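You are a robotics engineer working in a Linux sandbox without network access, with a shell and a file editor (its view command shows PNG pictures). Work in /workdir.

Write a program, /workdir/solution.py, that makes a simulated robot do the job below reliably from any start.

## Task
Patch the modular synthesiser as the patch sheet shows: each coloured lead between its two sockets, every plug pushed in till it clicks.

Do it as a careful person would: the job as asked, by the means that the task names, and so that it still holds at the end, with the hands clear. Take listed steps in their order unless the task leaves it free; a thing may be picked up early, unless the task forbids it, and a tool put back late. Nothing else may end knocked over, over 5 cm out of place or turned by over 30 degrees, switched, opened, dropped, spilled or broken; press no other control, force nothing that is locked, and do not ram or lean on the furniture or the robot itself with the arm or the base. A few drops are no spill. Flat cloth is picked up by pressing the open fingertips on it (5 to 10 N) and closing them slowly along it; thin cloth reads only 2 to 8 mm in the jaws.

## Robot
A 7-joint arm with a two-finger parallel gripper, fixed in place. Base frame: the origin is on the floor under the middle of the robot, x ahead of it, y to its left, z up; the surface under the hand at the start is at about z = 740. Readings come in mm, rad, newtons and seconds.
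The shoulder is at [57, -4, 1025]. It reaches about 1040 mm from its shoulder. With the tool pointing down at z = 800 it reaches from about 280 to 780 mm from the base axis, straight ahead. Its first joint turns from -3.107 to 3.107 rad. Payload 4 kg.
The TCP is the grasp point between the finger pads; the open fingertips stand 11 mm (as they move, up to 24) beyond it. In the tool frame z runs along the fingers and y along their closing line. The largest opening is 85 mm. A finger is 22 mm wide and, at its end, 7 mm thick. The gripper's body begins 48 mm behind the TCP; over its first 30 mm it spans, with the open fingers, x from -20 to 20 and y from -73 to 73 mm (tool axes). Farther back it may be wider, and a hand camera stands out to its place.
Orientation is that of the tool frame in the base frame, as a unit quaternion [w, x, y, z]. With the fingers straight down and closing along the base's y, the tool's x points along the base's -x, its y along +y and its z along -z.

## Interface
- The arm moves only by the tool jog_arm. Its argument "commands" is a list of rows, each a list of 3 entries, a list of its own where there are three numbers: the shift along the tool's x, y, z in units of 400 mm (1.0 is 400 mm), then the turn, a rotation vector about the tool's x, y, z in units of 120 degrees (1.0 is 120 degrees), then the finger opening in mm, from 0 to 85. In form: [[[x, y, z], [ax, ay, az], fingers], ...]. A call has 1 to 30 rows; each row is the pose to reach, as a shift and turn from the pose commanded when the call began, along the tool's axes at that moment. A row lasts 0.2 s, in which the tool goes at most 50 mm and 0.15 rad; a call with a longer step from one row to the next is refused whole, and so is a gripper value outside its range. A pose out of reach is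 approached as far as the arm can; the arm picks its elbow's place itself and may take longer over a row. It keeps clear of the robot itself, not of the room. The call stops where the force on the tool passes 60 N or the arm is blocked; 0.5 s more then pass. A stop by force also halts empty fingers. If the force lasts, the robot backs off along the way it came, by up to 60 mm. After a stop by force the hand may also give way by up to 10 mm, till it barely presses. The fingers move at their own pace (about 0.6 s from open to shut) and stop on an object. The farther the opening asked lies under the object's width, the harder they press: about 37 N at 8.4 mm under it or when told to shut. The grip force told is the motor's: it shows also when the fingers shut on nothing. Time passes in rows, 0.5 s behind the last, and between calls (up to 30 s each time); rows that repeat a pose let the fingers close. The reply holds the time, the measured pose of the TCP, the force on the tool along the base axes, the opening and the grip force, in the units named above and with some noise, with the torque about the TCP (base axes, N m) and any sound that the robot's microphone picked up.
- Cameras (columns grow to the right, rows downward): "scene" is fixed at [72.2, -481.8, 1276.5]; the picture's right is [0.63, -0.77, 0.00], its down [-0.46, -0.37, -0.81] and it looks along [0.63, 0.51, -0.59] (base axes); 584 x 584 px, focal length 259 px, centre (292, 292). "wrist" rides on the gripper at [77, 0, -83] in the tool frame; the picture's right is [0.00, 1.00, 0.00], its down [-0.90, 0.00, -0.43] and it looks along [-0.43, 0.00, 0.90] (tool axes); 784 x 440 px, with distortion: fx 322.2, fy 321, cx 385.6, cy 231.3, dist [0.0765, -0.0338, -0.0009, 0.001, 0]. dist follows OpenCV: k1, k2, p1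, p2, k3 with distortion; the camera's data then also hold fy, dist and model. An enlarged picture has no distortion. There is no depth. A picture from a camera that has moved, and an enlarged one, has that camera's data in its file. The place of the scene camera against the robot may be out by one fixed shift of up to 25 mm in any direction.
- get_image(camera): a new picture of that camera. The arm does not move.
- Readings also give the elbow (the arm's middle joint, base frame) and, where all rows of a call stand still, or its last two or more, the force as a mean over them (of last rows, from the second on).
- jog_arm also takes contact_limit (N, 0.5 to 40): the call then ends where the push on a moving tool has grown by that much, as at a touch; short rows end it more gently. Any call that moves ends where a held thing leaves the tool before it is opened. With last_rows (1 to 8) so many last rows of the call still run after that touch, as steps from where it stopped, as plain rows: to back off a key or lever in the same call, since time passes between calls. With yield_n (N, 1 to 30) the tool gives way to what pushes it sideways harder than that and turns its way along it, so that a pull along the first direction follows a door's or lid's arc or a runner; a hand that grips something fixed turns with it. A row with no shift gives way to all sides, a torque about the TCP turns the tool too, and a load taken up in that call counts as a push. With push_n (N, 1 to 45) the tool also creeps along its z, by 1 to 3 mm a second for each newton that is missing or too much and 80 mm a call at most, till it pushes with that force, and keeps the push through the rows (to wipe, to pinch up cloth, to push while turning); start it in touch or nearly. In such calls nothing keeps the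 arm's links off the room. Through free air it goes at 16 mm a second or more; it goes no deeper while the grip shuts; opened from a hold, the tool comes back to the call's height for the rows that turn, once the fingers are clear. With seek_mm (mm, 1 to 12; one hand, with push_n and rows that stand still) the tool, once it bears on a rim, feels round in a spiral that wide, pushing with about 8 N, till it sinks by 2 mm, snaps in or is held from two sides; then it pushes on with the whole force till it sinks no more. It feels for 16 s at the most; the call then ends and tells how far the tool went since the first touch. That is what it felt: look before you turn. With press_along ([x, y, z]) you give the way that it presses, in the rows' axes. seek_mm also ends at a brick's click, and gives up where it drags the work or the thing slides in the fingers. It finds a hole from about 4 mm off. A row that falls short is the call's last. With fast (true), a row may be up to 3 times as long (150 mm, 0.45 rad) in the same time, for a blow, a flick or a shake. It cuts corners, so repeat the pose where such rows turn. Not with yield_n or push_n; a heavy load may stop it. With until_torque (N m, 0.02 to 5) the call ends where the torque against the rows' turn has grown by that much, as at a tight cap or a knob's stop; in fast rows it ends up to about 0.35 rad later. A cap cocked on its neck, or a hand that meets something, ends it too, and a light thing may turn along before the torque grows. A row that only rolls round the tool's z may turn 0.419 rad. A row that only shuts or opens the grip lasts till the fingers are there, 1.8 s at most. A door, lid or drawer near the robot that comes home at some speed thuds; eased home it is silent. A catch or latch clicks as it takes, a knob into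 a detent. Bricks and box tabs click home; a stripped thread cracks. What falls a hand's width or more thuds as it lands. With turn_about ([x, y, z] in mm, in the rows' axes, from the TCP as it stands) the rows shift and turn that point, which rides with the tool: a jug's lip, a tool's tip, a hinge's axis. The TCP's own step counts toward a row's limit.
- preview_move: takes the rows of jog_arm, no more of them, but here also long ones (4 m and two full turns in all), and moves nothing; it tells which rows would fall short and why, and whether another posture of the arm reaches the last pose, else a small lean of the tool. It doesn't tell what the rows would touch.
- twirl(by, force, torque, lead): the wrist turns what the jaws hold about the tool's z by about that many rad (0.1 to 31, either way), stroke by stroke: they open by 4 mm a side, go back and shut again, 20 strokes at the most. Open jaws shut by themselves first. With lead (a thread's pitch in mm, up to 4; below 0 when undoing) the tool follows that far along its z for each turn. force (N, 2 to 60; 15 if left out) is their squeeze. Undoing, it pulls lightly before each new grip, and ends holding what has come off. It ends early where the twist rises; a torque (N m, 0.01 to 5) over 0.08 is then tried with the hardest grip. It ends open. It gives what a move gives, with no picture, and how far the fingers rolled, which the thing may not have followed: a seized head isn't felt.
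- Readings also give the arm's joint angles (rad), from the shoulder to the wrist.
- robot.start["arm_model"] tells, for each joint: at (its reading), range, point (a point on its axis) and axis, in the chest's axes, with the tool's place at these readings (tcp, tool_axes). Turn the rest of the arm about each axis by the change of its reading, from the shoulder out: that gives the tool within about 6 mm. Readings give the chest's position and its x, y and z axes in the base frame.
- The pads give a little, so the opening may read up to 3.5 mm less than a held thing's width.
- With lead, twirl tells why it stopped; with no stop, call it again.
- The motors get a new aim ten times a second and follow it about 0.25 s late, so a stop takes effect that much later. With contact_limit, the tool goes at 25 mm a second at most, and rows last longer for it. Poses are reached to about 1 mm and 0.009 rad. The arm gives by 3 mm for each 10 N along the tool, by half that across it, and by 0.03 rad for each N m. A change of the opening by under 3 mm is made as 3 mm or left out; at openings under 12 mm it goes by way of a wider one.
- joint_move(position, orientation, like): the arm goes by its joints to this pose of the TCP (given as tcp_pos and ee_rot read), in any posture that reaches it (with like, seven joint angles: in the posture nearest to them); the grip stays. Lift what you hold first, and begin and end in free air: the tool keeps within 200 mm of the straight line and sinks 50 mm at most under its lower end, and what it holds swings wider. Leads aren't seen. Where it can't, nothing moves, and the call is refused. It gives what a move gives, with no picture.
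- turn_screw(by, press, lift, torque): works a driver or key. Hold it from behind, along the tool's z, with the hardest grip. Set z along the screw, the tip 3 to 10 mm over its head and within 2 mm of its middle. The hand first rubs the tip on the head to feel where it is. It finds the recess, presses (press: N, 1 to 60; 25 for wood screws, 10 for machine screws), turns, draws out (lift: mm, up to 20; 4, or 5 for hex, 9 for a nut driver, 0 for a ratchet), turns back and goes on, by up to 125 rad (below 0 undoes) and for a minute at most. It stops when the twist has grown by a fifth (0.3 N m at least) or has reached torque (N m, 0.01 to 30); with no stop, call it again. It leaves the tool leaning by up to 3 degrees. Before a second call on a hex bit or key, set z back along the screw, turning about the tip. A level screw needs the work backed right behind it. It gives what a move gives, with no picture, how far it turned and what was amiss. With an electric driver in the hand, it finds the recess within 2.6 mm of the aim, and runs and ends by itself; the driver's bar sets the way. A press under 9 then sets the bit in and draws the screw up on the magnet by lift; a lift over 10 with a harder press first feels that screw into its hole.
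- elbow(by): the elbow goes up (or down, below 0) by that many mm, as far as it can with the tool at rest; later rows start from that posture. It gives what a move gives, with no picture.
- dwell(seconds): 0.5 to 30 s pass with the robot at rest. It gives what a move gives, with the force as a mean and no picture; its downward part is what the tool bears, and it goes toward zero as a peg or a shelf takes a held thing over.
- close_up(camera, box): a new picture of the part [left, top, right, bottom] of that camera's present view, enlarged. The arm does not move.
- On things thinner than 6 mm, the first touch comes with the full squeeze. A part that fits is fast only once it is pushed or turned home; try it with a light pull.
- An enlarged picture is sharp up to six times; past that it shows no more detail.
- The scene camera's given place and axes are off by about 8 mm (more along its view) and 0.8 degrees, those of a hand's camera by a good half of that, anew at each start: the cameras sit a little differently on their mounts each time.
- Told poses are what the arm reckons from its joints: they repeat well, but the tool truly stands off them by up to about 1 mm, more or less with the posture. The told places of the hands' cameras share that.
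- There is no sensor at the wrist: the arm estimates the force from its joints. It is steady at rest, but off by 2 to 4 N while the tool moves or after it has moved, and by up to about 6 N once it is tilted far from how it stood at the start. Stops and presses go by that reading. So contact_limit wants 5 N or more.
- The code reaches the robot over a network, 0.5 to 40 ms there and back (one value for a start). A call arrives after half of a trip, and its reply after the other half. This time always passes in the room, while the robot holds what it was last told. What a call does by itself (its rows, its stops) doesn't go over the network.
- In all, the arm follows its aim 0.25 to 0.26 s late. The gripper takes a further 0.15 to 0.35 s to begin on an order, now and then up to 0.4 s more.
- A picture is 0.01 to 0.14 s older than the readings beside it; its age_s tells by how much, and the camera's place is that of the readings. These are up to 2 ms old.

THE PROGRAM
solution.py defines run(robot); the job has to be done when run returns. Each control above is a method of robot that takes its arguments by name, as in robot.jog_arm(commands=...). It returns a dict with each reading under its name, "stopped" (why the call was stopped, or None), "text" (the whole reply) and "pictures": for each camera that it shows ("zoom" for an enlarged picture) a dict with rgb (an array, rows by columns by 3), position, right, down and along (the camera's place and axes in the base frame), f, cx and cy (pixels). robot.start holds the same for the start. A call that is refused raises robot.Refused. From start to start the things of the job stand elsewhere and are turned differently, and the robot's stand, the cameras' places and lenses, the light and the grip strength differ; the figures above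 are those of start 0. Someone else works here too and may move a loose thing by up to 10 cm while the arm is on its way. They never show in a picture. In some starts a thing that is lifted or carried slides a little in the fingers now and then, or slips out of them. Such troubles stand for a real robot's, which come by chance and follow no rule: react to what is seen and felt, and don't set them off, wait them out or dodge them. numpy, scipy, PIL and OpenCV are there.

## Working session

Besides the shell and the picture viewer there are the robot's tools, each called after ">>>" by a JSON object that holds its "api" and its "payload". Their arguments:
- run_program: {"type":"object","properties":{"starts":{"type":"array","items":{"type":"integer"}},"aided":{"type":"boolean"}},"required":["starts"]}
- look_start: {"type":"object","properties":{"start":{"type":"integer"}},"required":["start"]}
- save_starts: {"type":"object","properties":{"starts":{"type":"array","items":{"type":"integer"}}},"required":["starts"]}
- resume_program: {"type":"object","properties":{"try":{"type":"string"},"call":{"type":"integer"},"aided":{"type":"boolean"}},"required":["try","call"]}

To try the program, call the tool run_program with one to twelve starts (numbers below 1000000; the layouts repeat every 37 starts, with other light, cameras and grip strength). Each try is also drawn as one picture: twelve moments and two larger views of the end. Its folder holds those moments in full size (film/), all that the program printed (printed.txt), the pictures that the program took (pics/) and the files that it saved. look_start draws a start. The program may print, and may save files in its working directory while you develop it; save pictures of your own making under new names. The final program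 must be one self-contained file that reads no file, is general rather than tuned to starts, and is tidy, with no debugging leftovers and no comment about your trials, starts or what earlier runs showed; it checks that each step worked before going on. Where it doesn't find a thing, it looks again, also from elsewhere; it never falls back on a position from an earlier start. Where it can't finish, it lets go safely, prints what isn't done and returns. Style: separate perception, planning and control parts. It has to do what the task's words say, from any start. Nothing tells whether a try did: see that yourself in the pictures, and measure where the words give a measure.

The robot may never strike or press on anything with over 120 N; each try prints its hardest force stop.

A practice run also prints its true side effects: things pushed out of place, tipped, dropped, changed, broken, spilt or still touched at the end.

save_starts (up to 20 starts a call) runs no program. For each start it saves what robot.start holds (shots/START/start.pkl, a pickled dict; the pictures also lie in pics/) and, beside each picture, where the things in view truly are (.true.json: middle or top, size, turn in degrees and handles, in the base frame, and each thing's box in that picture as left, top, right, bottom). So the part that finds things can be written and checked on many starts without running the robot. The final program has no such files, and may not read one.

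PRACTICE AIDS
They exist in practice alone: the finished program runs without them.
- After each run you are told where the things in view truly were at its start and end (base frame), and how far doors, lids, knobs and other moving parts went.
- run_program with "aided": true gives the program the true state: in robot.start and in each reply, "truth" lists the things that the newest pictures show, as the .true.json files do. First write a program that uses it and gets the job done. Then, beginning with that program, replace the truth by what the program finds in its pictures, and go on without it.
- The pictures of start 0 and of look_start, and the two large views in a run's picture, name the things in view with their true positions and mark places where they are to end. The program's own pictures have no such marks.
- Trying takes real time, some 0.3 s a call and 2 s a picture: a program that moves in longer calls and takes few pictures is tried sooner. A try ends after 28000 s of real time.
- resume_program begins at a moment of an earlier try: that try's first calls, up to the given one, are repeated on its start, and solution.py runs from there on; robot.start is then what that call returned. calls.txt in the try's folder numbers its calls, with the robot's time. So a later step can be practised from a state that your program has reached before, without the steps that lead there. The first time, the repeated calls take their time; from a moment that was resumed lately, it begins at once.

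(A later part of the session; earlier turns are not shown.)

```bash
cd /workdir/dev && ./mk.sh && cat src/00_head.py src/80_job.py
```

```text
2689 ../solution.py
"""Patch a modular synthesiser as its patch sheet shows.

The hand camera is calibrated on the front panel, the sheet is read, and the
leads are fitted one by one.  A lead is lifted by one plug, its free plug is
laid down on a clear part of the desk, and both plugs are then pushed home.

The file has four parts: geometry, perception, planning and control.
Lengths are in mm, forces in N, and angles in degrees unless named otherwise.
"""
import collections
import contextlib
import functools
import itertools
import math
from dataclasses import dataclass, replace

import cv2
import numpy as np
from scipy.optimize import least_squares
from scipy.spatial.transform import Rotation

# =============================================================================
# Geometry: the shapes of the things, and frames
# =============================================================================

UP = np.array([0.0, 0.0, 1.0])
NOMINAL_DESK_Z = 740.0

# The front panel, in panel axes: along the socket row, up the slope, outward.
SOCKET_COUNT = 12
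SOCKET_PITCH = 36.0
SOCKET_HEIGHT = 57.0
PANEL_SLOPE = 55.0
MODULE_EDGES = (-216.0, -144.0, -72.0, 36.0, 108.0, 216.0)
MODULES = tuple(zip(MODULE_EDGES, MODULE_EDGES[1:]))
RINGS = np.array([[(i - 5.5) * SOCKET_PITCH, 0.0, 0.0] for i in range(SOCKET_COUNT)])
LAMPS = np.array([[(a + b) / 2, 49.8, 1.5] for a, b in MODULES])
SCREWS = np.array([[x, y, 0.6] for a, b in MODULES for x in (a + 5, b - 5) for y in (-28.1, 79.1)])

# The case, measured from the middle of the socket row.
CASE_HALF_WIDTH = 230.0
CASE_FRONT = 23.0
CASE_BACK = 146.0
CASE_HEIGHT = 128.0
CHEEK_WIDTH = 14.0
FOOT_ASIDE, FOOT_FRONT, FOOT_BACK = 190.0, -2.0, -122.0

# A plug, measured along its axis backward from the shoulder behind the pin.
PIN_LENGTH = 30.0
BODY_FRONT, BODY_BACK, BOOT_END = 6.2, 33.9, 44.0
BODY_RADIUS = 7.1
PLUG_WIDTH = 15.0
AXIS_HEIGHT = 7.3
GRIP_POINT = 21.0
CORD_LENGTH = {"red": 350.0, "yellow": 410.0, "blue": 350.0, "green": 350.0, "purple": 350.0}

# The hand, in tool axes.
CAMERA_PLACE = np.array([77.0, 0.0, -83.0])
CAMERA_LEAN = 25.6
FINGER_TIP = 23.5
FINGER_HALF_WIDTH = 11.0
FINGER_THICKNESS = 13.5


def unit(vector):
    return np.asarray(vector, float) / np.linalg.norm(vector)


def heading(azimuth):
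    """The level unit vector with that azimuth."""
    angle = math.radians(azimuth)
    return np.array([math.cos(angle), math.sin(angle), 0.0])


def direction(azimuth, pitch):
    """The unit vector with that azimuth that rises by pitch."""
    angle = math.radians(pitch)
    return heading(azimuth) * math.cos(angle) + UP * math.sin(angle)


def azimuth_of(vector):
    return math.degrees(math.atan2(vector[1], vector[0]))


def wrap(angle):
    return (angle + 180.0) % 360.0 - 180.0


def turn_matrix(rotation_vector):
    return cv2.Rodrigues(np.asarray(rotation_vector, float))[0]


def turn_vector(matrix):
    return Rotation.from_matrix(matrix).as_rotvec()


@dataclass(frozen=True)
class Pose:
    """A pose of the tool.

    The hand camera looks toward the azimuth, the fingers tilt from straight
    down toward it, and lean to its left.
    """
    place: np.ndarray
    azimuth: float
    tilt: float = 0.0
    lean: float = 0.0

    @property
    def axes(self):
        left = heading(self.azimuth + 90)
        fingers = direction(self.azimuth, self.tilt - 90)
        upright = np.column_stack([np.cross(left, fingers), left, fingers])
        return turn_matrix(heading(self.azimuth) * math.radians(self.lean)) @ upright

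    @staticmethod
    def from_axes(place, axes):
        back = np.cross(axes[:, 1], UP)
        lean = math.degrees(math.asin(axes[2, 1]))
        tilt = math.degrees(math.asin(np.clip(axes[:, 2] @ unit(back), -1, 1)))
        return Pose(np.asarray(place, float), azimuth_of(back), tilt, lean)

    def shifted(self, shift):
        return replace(self, place=self.place + shift)

    def at_height(self, z):
        return self.shifted(UP * (z - self.place[2]))

    def turned_near(self, azimuth):
        """The same pose, its azimuth written as near as can be to the given one."""
        return replace(self, azimuth=azimuth + wrap(self.azimuth - azimuth))

    def blend(self, other, share):
        mix = lambda a, b: a + (b - a) * share
        return Pose(mix(self.place, other.place), mix(self.azimuth, other.azimuth),
                    mix(self.tilt, other.tilt), mix(self.lean, other.lean))

    def to_base(self, points):
        return self.place + np.asarray(points) @ self.axes.T

    def to_tool(self, points):
        return (np.asarray(points) - self.place) @ self.axes


@dataclass(frozen=True)
class Synth:
    """Where the synthesiser stands: the middle of its socket row, and the
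    azimuth in which one looks at its panel."""
    origin: np.ndarray
    azimuth: float

    @property
    def desk_z(self):
        return self.origin[2] - SOCKET_HEIGHT

    @property
    def panel_axes(self):
        along, slope = heading(self.azimuth - 90), direction(self.azimuth, PANEL_SLOPE)
        return np.column_stack([along, slope, np.cross(along, slope)])

    @property
    def inward(self):
        return -self.panel_axes[:, 2]

    @property
    def desk_axes(self):
        return np.column_stack([heading(self.azimuth - 90), -heading(self.azimuth), UP])

    def on_panel(self, points):
        return self.origin + np.asarray(points) @ self.panel_axes.T

    def socket(self, number):
        return self.on_panel(RINGS[number - 1])

    def plug_at(self, number, colour, gap=0.0):
        """A plug in line with that socket, its shoulder so far from home."""
        return Plug(colour, self.socket(number) - self.inward * (GRIP_POINT + gap), self.inward)

    def on_desk(self, points):
        """Base coordinates of (to the right, in front of the sockets, over the desk)."""
        return self.origin - UP * SOCKET_HEIGHT + np.asarray(points) @ self.desk_axes.T

    def desk_coordinates(self, points):
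        return (np.asarray(points) - self.origin + UP * SOCKET_HEIGHT) @ self.desk_axes

    def foot(self, side, front=FOOT_FRONT):
        return self.on_desk((side * FOOT_ASIDE, front, 0))

    def moved(self, side, drawn, back):
        """The case after a hand has swung that end (1 right, -1 left) back and drawn it outward.

        Its weight is then on the far hind foot, about which it swings and which trails after the hand.
        """
        pivot, angle = self.foot(-side, FOOT_BACK), side * back / (2 * FOOT_ASIDE)
        trail = turn_matrix(UP * angle / 2) @ unit(self.on_desk((side * CASE_HALF_WIDTH, CASE_FRONT, 0)) - pivot)
        return Synth(pivot + turn_matrix(UP * angle) @ (self.origin - pivot) + trail * drawn,
                     self.azimuth + math.degrees(angle))

    def distance_from(self, other):
        """How far the middle of the case is from where it is in the other stand."""
        middle = (0, (CASE_FRONT - CASE_BACK) / 2, 0)
        return math.dist(self.on_desk(middle), other.on_desk(middle))

    def tipped(self, pose, angle):
        """Where a hand that holds the case goes when the case is tipped back on its hind feet."""
        pivot, turn = self.on_desk((0, FOOT_BACK, 0)), turn_matrix(heading(self.azimuth + 90) * math.radians(angle))
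        return Pose.from_axes(pivot + turn @ (pose.place - pivot), turn @ pose.axes).turned_near(pose.azimuth)

    def carried(self, pose, other):
        """Where a hand that holds the case goes when the case is moved to the other stand."""
        return replace(pose, place=other.on_desk(self.desk_coordinates(pose.place)),
                       azimuth=pose.azimuth + wrap(other.azimuth - self.azimuth))

    def case_distance(self, points):
        """How far the points are outside the case (a lower bound near its edges)."""
        right, front, height = np.moveaxis(self.desk_coordinates(points), -1, 0)
        cheek = np.where(np.abs(right) > MODULE_EDGES[-1] - 3, 4.0, 0.0)
        panel = (np.asarray(points) - self.origin) @ self.panel_axes[:, 2] - cheek
        return np.maximum.reduce([np.abs(right) - CASE_HALF_WIDTH, front - CASE_FRONT,
                                  -front - CASE_BACK, height - CASE_HEIGHT, panel])


@dataclass(frozen=True)
class Plug:
    """A plug: the place of its grip point, and the way that its pin points."""
    colour: str
    place: np.ndarray
    axis: np.ndarray

    @property
    def azimuth(self):
        return azimuth_of(self.axis)

    @property
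    def pitch(self):
        return math.degrees(math.asin(np.clip(self.axis[2], -1, 1)))

    def point(self, behind_shoulder):
        """Points on the axis, so far behind the shoulder."""
        return self.place + np.multiply.outer(GRIP_POINT - np.asarray(behind_shoulder), self.axis)

    def in_tool(self, pose):
        return Plug(self.colour, pose.to_tool(self.place), self.axis @ pose.axes)

    def in_base(self, pose):
        return Plug(self.colour, pose.to_base(self.place), pose.axes @ self.axis)




# =============================================================================
# Control: looking
# =============================================================================

# Looks, as (target in desk coordinates, azimuth against the synthesiser's, tilt, distance).
DESK_LOOKS = (((0, 60, 20), 0, 6, 400), ((-370, 50, 0), 20, 0, 400), ((370, 50, 0), -25, 0, 400))
PANEL_LOOKS = (((-60, 0, 57), -45, 22, 340), ((60, 0, 57), 30, 22, 340))
SHEET_LOOKS = (((0, -260, 200), -5, 40, 480), ((0, -260, 200), -20, 35, 420), ((0, -260, 160), 15, 45, 540))
SEARCH_LOOKS = (((-150, 120, 0), -30, 0, 330), ((150, 120, 0), -60, 0, 330),
                ((-480, -20, 0), 0, 15, 430), ((480, -20, 0), -40, 15, 430))

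# Looks at a seated plug, as (azimuth against the synthesiser's, tilt, distance).
SOCKET_LOOKS = ((-55, 0, 280), (35, -8, 280))

# Ways to shake off a cord, as (opening of the fingers, twist of the hand).
SHAKES = ((WIDE_OPEN, 0), (GRASP_OPENING, 45), (WIDE_OPEN, -90), (GRASP_OPENING, -45), (WIDE_OPEN, 135))


class GiveUp(Exception):
    """The job cannot go on."""


class Lookout:
    """Takes the hand camera about, and keeps what it has shown."""

    def __init__(self, arm):
        self.arm = arm
        self.kinematics = arm.kinematics
        self.synth = None
        self.scene = None
        self.views = []
        self.patch = {}

    @property
    def desk_z(self):
        return self.synth.desk_z if self.synth else NOMINAL_DESK_Z

    # ---- going about with empty fingers

    def rise(self):
        """Take the hand up to where the arm may swing, shaking off any cord that holds it back."""
        for opening, twist in SHAKES:
            try:
                return self.climb(contact_limit=CORD_LIMIT)
            except Contact:
                self.shake(opening, twist)
        return self.climb()

    def climb(self, **options):
        """Go up; where the arm falls short, unwind the wrist and try again."""
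        for turn, aside in ((0, 0), (25, 0), (25, 80), (-25, 80)):
            pose = self.arm.pose
            if pose.place[2] > self.desk_z + TRAVEL_HEIGHT - 15:
                return
            clear = self.kinematics.within_reach(pose.at_height(max(pose.place[2], self.desk_z + 120)))
            bearing = self.kinematics.bearing(pose.place)
            above = Pose(pose.place + heading(bearing - math.copysign(90, bearing)) * aside,
                         pose.azimuth - turn * np.sign(self.arm.joints[-1]))
            with contextlib.suppress(Shortfall):
                return self.arm.follow([*([] if turn else [clear]), overhead(self.kinematics, above, self.desk_z)],
                                       **options)
        if self.arm.pose.place[2] < self.desk_z + CARRY_HEIGHT:
            raise Setback("the hand could not be raised")

    def shake(self, opening, twist):
        """Ease the pull of a cord that hangs on the hand, and work the fingers and the wrist to be rid of it."""
        pose = self.arm.pose
        eased = pose.shifted(-UP * np.clip(pose.place[2] - self.desk_z - 110, 0, 35))
        turned = self.kinematics.within_reach(replace(eased, azimuth=eased.azimuth + twist))
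        if all(clears_things(step, opening, self.synth) for step in (eased, turned)):
            self.arm.nudge_to(eased, 15.0)
            self.arm.set_opening(opening)
            self.arm.nudge_to(turned, 15.0, contact_limit=CORD_LIMIT)

    def travel(self, pose, posture):
        """Go by the joints; to flip the wrist, or where the arm finds no way, by postures high over the desk."""
        self.rise()
        if not needs_flip(self.arm.joints, posture):
            with contextlib.suppress(Setback):
                return self.arm.swing_to(posture, pose)
        for waypoint in self.kinematics.waypoints(self.arm.joints, posture):
            self.arm.swing_to(waypoint)
        self.arm.swing_to(posture, pose)

    def face(self, target, azimuth, tilt, distance):
        """Point the camera at the target; returns whether the arm got there."""
        pose, postures = reachable_viewpoint(self.kinematics, self.desk_z, target, azimuth, tilt, distance)
        for posture in sorted(postures, key=lambda joints: (100 * self.kinematics.strain(joints)
                                                            + np.abs(joints - self.arm.joints).sum())):
            try:
                self.travel(pose, posture)
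                self.arm.set_opening(WIDE_OPEN)
                return True
            except Setback as setback:
                print("A look failed:", setback)
        return False

    def looks(self, table):
        for target, azimuth, tilt, distance in table:
            if self.face(self.synth.on_desk(target), self.synth.azimuth + azimuth, tilt, distance):
                yield self.arm.view()

    # ---- the synthesiser and its sheet

    def search_synth(self, view):
        """Find the synthesiser in that picture, or else look round for it."""
        bearing = self.kinematics.bearing(self.synth.origin if self.synth else self.arm.pose.place)

        def views():
            if view:
                yield view
            for turn, reach in [*grid((0, -30, 30), (560, 430)), *grid((-60, 60), (520,))]:
                target = self.kinematics.shoulder * (1, 1, 0) + heading(bearing + turn) * reach
                if self.face(target + UP * (self.desk_z + SOCKET_HEIGHT), bearing + turn - 10, 5, 430):
                    yield self.arm.view()

        for seen in views():
            synth = find_synth(seen, self.synth)
            if synth:
                self.synth = synth
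                return
        raise GiveUp("the synthesiser was not found")

    def calibrate(self):
        """Fit the camera's mount and the panel together, from views that agree on where the panel is."""
        for _ in range(3):
            views = list(self.looks(PANEL_LOOKS + DESK_LOOKS[::-1]))
            self.arm.calibration.mount = np.zeros(6)
            synth = self.synth
            for reach in (9, 3.5, 3.5):
< truncated lines 382-582 >
...ks > clicks:
                self.clicked.add(number)
                break
        self.arm.press(self.synth.inward, RESTING_FORCE)
        return self.arm.clicks > clicks

    def draw_out(self, number, limit):
        """Pull the held plug out of its socket with no more than that force; returns whether it came."""
        start = self.arm.pose
        self.arm.nudge_to(start.shifted(-self.synth.inward * STANDOFF), 4.0, contact_limit=limit)
        if (start.place - self.arm.pose.place) @ self.synth.inward < PIN_LENGTH + 10 or not self.arm.holds_plug:
            return False
        del self.entered[number]
        self.clicked.discard(number)
        return True

    def aim(self, number, taken):
        """Bring the pin close to that socket in two steps, each after a look at both; returns the last pose."""
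        grip = synth = None
        for gap in (PIN_LENGTH + 23, PIN_LENGTH + 3):
            seen, view = self.lookout.sight_grip(taken)
            grip, synth = seen or grip, self.lookout.sight_socket(number, view) or synth
            if synth is None and gap < PIN_LENGTH + 10:
                raise Setback("the panel is not where it was seen")
            pose = inserting_pose(self.kinematics, synth or self.synth, grip or taken, number, gap)
            if pose is None or not self.arm.holds_plug:
                raise Setback(f"the {taken.colour} plug is not held properly")
            self.arm.creep([pose], CORD_LIMIT)
        return pose

    def insert(self, number, grip):
        """From before the socket, bring the pin into it and push it home; one that does not click comes out again."""
        arm, inward = self.arm, self.synth.inward
        for _ in range(3):
            pose = self.aim(number, grip)
            clicks = arm.clicks
            arm.press(inward, SEEKING_FORCE, seek_mm=4)
            travelled = (arm.pose.place - pose.place) @ inward
            if arm.clicks > clicks or travelled > 12:
                self.entered[number] = grip.colour
                if arm.clicks > clicks:
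                    return self.clicked.add(number)
                arm.nudge_to(pose.shifted(inward * (travelled - 1)), 10.0)
                if self.push_home(number) or not self.draw_out(number, LIGHT_PULL):
                    return None
            else:
                arm.follow([pose.shifted(-inward * (STANDOFF - PIN_LENGTH))], stride=10.0)
        raise Setback(f"the plug did not go home in socket {number}")

    def take_seated(self, number, gap):
        """Take hold of the plug that stands so far out of that socket; returns the grip."""
        colour = self.entered[number]
        level = lying_plug(colour, np.zeros(3), 0, 0)
        for tilt in (22.0, 27.0, 18.0, 14.0, *STRETCHING_TILTS):
            grip = level.in_tool(grasp_pose(level, tilt, False, 0).shifted(np.array([-3.0, 0, -3.0])))
            pose = holding(grip, self.synth.plug_at(number, colour, max(gap, 0.0)))
            way = approach_from_above(self.kinematics, self.synth.desk_z, [
                pose.shifted(UP * 45), pose, *(pose.shifted(self.synth.inward * far) for far in (gap + 6, -STANDOFF))])
            if way:
                self.lookout.travel(*way)
                self.arm.set_opening(GRASP_OPENING)
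                self.arm.follow([pose.shifted(UP * 45)], stride=25.0)
                self.arm.lower_to(pose, TOUCH_LIMIT)
                self.arm.set_opening(0.0)
                if not self.arm.holds_plug:
                    raise Setback(f"the fingers did not get hold of the plug in socket {number}")
                return grip
        raise Setback(f"the plug in socket {number} is out of reach")

    # ---- whole steps

    def make(self, move, planner):
        """Make a move; where it fails, put the plug down before the Setback goes on."""
        taken = grip = self.pick_up(move)
        stage = None
        try:
            self.carry([self.kinematics.within_reach(self.trail[0].shifted(UP * 25))], CORD_LIMIT)
            grip = self.lookout.sight_grip(taken)[0] or taken
            if move.socket and not inserting_pose(self.kinematics, self.synth, grip, move.socket, STANDOFF):
                raise Setback("the plug sits too far turned in the fingers")
            start = self.arm.pose.turned_near(self.trail[-1].azimuth)
            for stage, corners in move.stages(self.synth, self.kinematics, start, grip).items():
                if stage == "lower":
                    self.arm.lower_to(corners[-1].shifted(UP), TOUCH_LIMIT)
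                else:
                    self.carry(corners, STAGE_LIMITS.get(stage))
            if move.socket:
                self.insert(move.socket, taken)
        except Setback:
            if self.arm.holds_something and move.socket not in self.entered:
                if stage not in ("cross", "lay", "approach") or not self.lay_down(planner, move.socket, grip, move.park):
                    self.bring_back()
            raise
        self.let_go()

    def press_again(self, number, gap):
        """Push on a plug that is in its socket but not home."""
        self.take_seated(number, gap)
        self.push_home(number)
        self.let_go()

    def unplug(self, number, gap, planner):
        """Take a plug out of its socket again, and lay it on the desk."""
        grip = self.take_seated(number, gap)
        if not self.draw_out(number, FIRM_PULL):
            raise Setback(f"the plug did not come out of socket {number}")
        if not self.lay_down(planner, number, grip, None):
            self.insert(number, grip)
        self.let_go()

    # ---- the case

    def take_case(self, side, goal):
        """Take hold of the sloping edge of that cheek: low down or, where a plug is in the way, higher up."""
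        arm, inward = self.arm, self.synth.inward
        crowded = (SOCKET_COUNT if side > 0 else 1) in self.entered
        approach = cheek_approach(self.kinematics, self.synth, side, 40.0 if crowded else -15.0, goal)
        if approach is None:
            raise Setback("the end of the case is out of reach")
        grasp, way = approach
        self.lookout.travel(*way)
        arm.set_opening(GRASP_OPENING)
        arm.follow([grasp.shifted(-inward * 30), grasp.shifted(-inward * 10)], stride=25.0)
        arm.nudge_to(grasp.shifted(inward * 8), 2.0, contact_limit=6)
        arm.set_opening(0.0)
        if abs(arm.width - CHEEK_WIDTH) > 3:
            raise Setback("the fingers did not get hold of the case")

    def hop(self, side, goal):
        """Tip the case by that end and set it down in the goal's stand, so that its foot steps over a cord."""
        self.take_case(side, goal)
        corners = [self.arm.pose, *hop_corners(self.synth, side, self.arm.pose, goal)]
        rows = [pose for leg in zip(corners, corners[1:]) for pose in [*resampled(leg, 8.0), leg[1]]]
        if self.arm.jog(rows):
            raise Setback("the end of the case did not stay lifted")
        self.let_go()

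    def get_clear(self):
        try:
            if self.arm.opening == 0:
                self.let_go()
            self.lookout.rise()
        except Setback as setback:
            print("The hand could not be drawn back:", setback)


# =============================================================================
# Control: the job
# =============================================================================

MOST_ROUNDS, MOST_IDLE_ROUNDS, MOST_SECOND_TRIES, MOST_SHORTENINGS = 60, 16, 4, 2

# So many hops are made over a cord that looks caught, so many over one that was felt to be, and so many back.
MOST_HOPS_BY_SIGHT, MOST_HOPS, MOST_RETURNS = 4, 7, 3

# A case that hops have left farther than this from where it stood is put back.
MOST_DISPLACEMENT = 42.0

# How far a plug may seem to stand out: one that has clicked, in a far look, and one that has not, in close ones.
CLICKED_GAP, SILENT_GAP = 6.0, 2.0


class Job:
    """Looks, lets the planner choose a move, makes it, and looks again, till every plug is home."""

    def __init__(self, robot):
        self.arm = Arm(robot)
        self.lookout = Lookout(self.arm)
        self.hand = Hand(self.arm, self.lookout)
        self.start_view = View(robot.start["pictures"]["wrist"], self.arm.calibration)
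        self.history = History()
        self.gaps = {}
        self.pressed = set()
        self.snagged = set()
        self.second_tries = collections.Counter()
        self.shortenings = collections.Counter()
        self.hops = collections.Counter()
        self.returns = 0
        self.stand = None

    def is_home(self, number):
        gap = self.gaps.get(number, math.inf)
        return gap < CLICKED_GAP if number in self.hand.clicked else gap < SILENT_GAP and number in self.pressed

    def unfinished(self):
        """The sockets that do not yet have their plug home, with the colour that belongs there."""
        return {number: colour for colour, sockets in self.lookout.patch.items() for number in sockets
                if not self.is_home(number)}

    def check_sockets(self):
        """Measure how far each plug that was put in stands out; where there is doubt, look closely."""
        self.lookout.look_at_panel()
        self.gaps = {}
        for number, colour in list(self.hand.entered.items()):
            gap = seated_gap(self.lookout.views, self.lookout.synth, number, colour)
            if gap is None or gap > CLICKED_GAP or number not in self.hand.clicked:
                gap = self.lookout.socket_gap(number, colour)
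            if gap is None:
                del self.hand.entered[number]
                self.hand.clicked.discard(number)
            else:
                self.gaps[number] = gap
        self.pressed &= set(self.gaps)

    def move_case(self, hop):
        if hop is None:
            raise Setback("there is no room to move the case")
        try:
            self.hand.hop(*hop)
        except Setback:
            self.history.case_slips += 1
            raise

    def unhook(self, planner, colour, side):
        """Step that foot of the case out of the loop of that cord; a deep loop is shortened first."""
        self.stand = self.stand or planner.synth
        hop = planner.best_hop([side], self.stand, 1.0, SHORT_SLIDE)
        if hop is None and self.shortenings[colour] < MOST_SHORTENINGS:
            self.shortenings[colour] += 1
            move = planner.shortening_move(colour, side)
            if move:
                return self.attempt(move, planner)
        self.hops[colour] += 1
        self.snagged.discard(colour)
        self.move_case(hop or planner.best_hop([side], self.stand, 1.0))

    def case_astray(self):
        """Whether hops have left the case out of place, and it is yet to be put back."""
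        return (self.stand is not None and self.returns < MOST_RETURNS
                and self.lookout.synth.distance_from(self.stand) > MOST_DISPLACEMENT)

    def restore_case(self, planner):
        self.returns += 1
        self.move_case(planner.best_hop([1, -1], self.stand, 4.0))

    def redo(self, number, planner):
        """Take the plug out of that socket, so that it can be put in afresh."""
        self.pressed.discard(number)
        self.second_tries[number] = 0
        self.hand.unplug(number, self.gaps[number], planner)

    def attempt(self, move, planner):
        self.history.note(move, planner.synth)
        try:
            self.hand.make(move, planner)
        except Setback as setback:
            self.history.failures.append(move.plug)
            if isinstance(setback, Contact):
                self.snagged.add(move.plug.colour)
            raise

    def finish_lead(self, number, planner, thorough):
        """Go on with the lead whose first plug is in that socket; where its other plug cannot be had, start afresh."""
        colour = self.hand.entered[number]
        move = planner.best_move(colour) if self.second_tries[number] < MOST_SECOND_TRIES else None
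        if move:
            self.second_tries[number] += 1
            self.attempt(move, planner)
        elif thorough:
            self.redo(number, planner)
        else:
            raise Setback(f"the other {colour} plug cannot be taken")

    def begin_lead(self, planner):
        """Begin the next lead, once no cord lies round a foot of the case."""
        if self.case_astray() and planner.waiting.isdisjoint(self.hops):
            return self.restore_case(planner)
        for colour in sorted(planner.waiting):
            most_hops, leeway = (MOST_HOPS, 20.0) if colour in self.snagged else (MOST_HOPS_BY_SIGHT, 4.0)
            side = planner.scene.ringed_foot(colour, leeway)
            if side and self.hops[colour] < most_hops:
                return self.unhook(planner, colour, side)
        move = planner.next_move()
        if move:
            return self.attempt(move, planner)
        raise Setback("no loose plug can be taken")

    def one_step(self, thorough):
        """Do the next step towards the patch."""
        entered = self.hand.entered
        unsure = [number for number in entered if not self.is_home(number)]
        if unsure and unsure[0] not in self.pressed:
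            self.pressed.add(unsure[0])
            return self.hand.press_again(unsure[0], self.gaps[unsure[0]])
        self.lookout.look_at_leads(dict(entered), thorough)
        planner = Planner(self.lookout.scene, self.lookout.patch, self.arm.kinematics, self.history)
        begun = [number for number, colour in entered.items() if planner.free_sockets(colour)]
        if unsure:
            return self.redo(unsure[0], planner)
        if begun:
            return self.finish_lead(begun[0], planner, thorough)
        return self.begin_lead(planner)

    def work(self):
        self.lookout.search_synth(self.start_view)
        self.lookout.calibrate()
        self.lookout.read_patch()
        fewest, idle_rounds, thorough = math.inf, 0, True
        for _ in range(MOST_ROUNDS):
            self.check_sockets()
            left = len(self.unfinished())
            if not left and not self.case_astray():
                return
            idle_rounds = 0 if left < fewest else idle_rounds + 1
            fewest = min(fewest, left)
            if idle_rounds > MOST_IDLE_ROUNDS:
                break
            try:
                self.one_step(thorough)
                thorough = False
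            except Setback as setback:
                print("Setback:", setback)
                self.hand.get_clear()
                thorough = True
        raise GiveUp("too many steps failed")


def run(robot):
    job = Job(robot)
    try:
        job.work()
        print("Patched:", ", ".join(f"{colour} {a} to {b}" for colour, (a, b) in job.lookout.patch.items()))
    except (GiveUp, Setback) as reason:
        job.hand.get_clear()
        left = ", ".join(f"{colour} in socket {number}" for number, colour in job.unfinished().items())
        print(f"Stopped, as {reason}. Not done: {left or 'the whole patch'}.")
```

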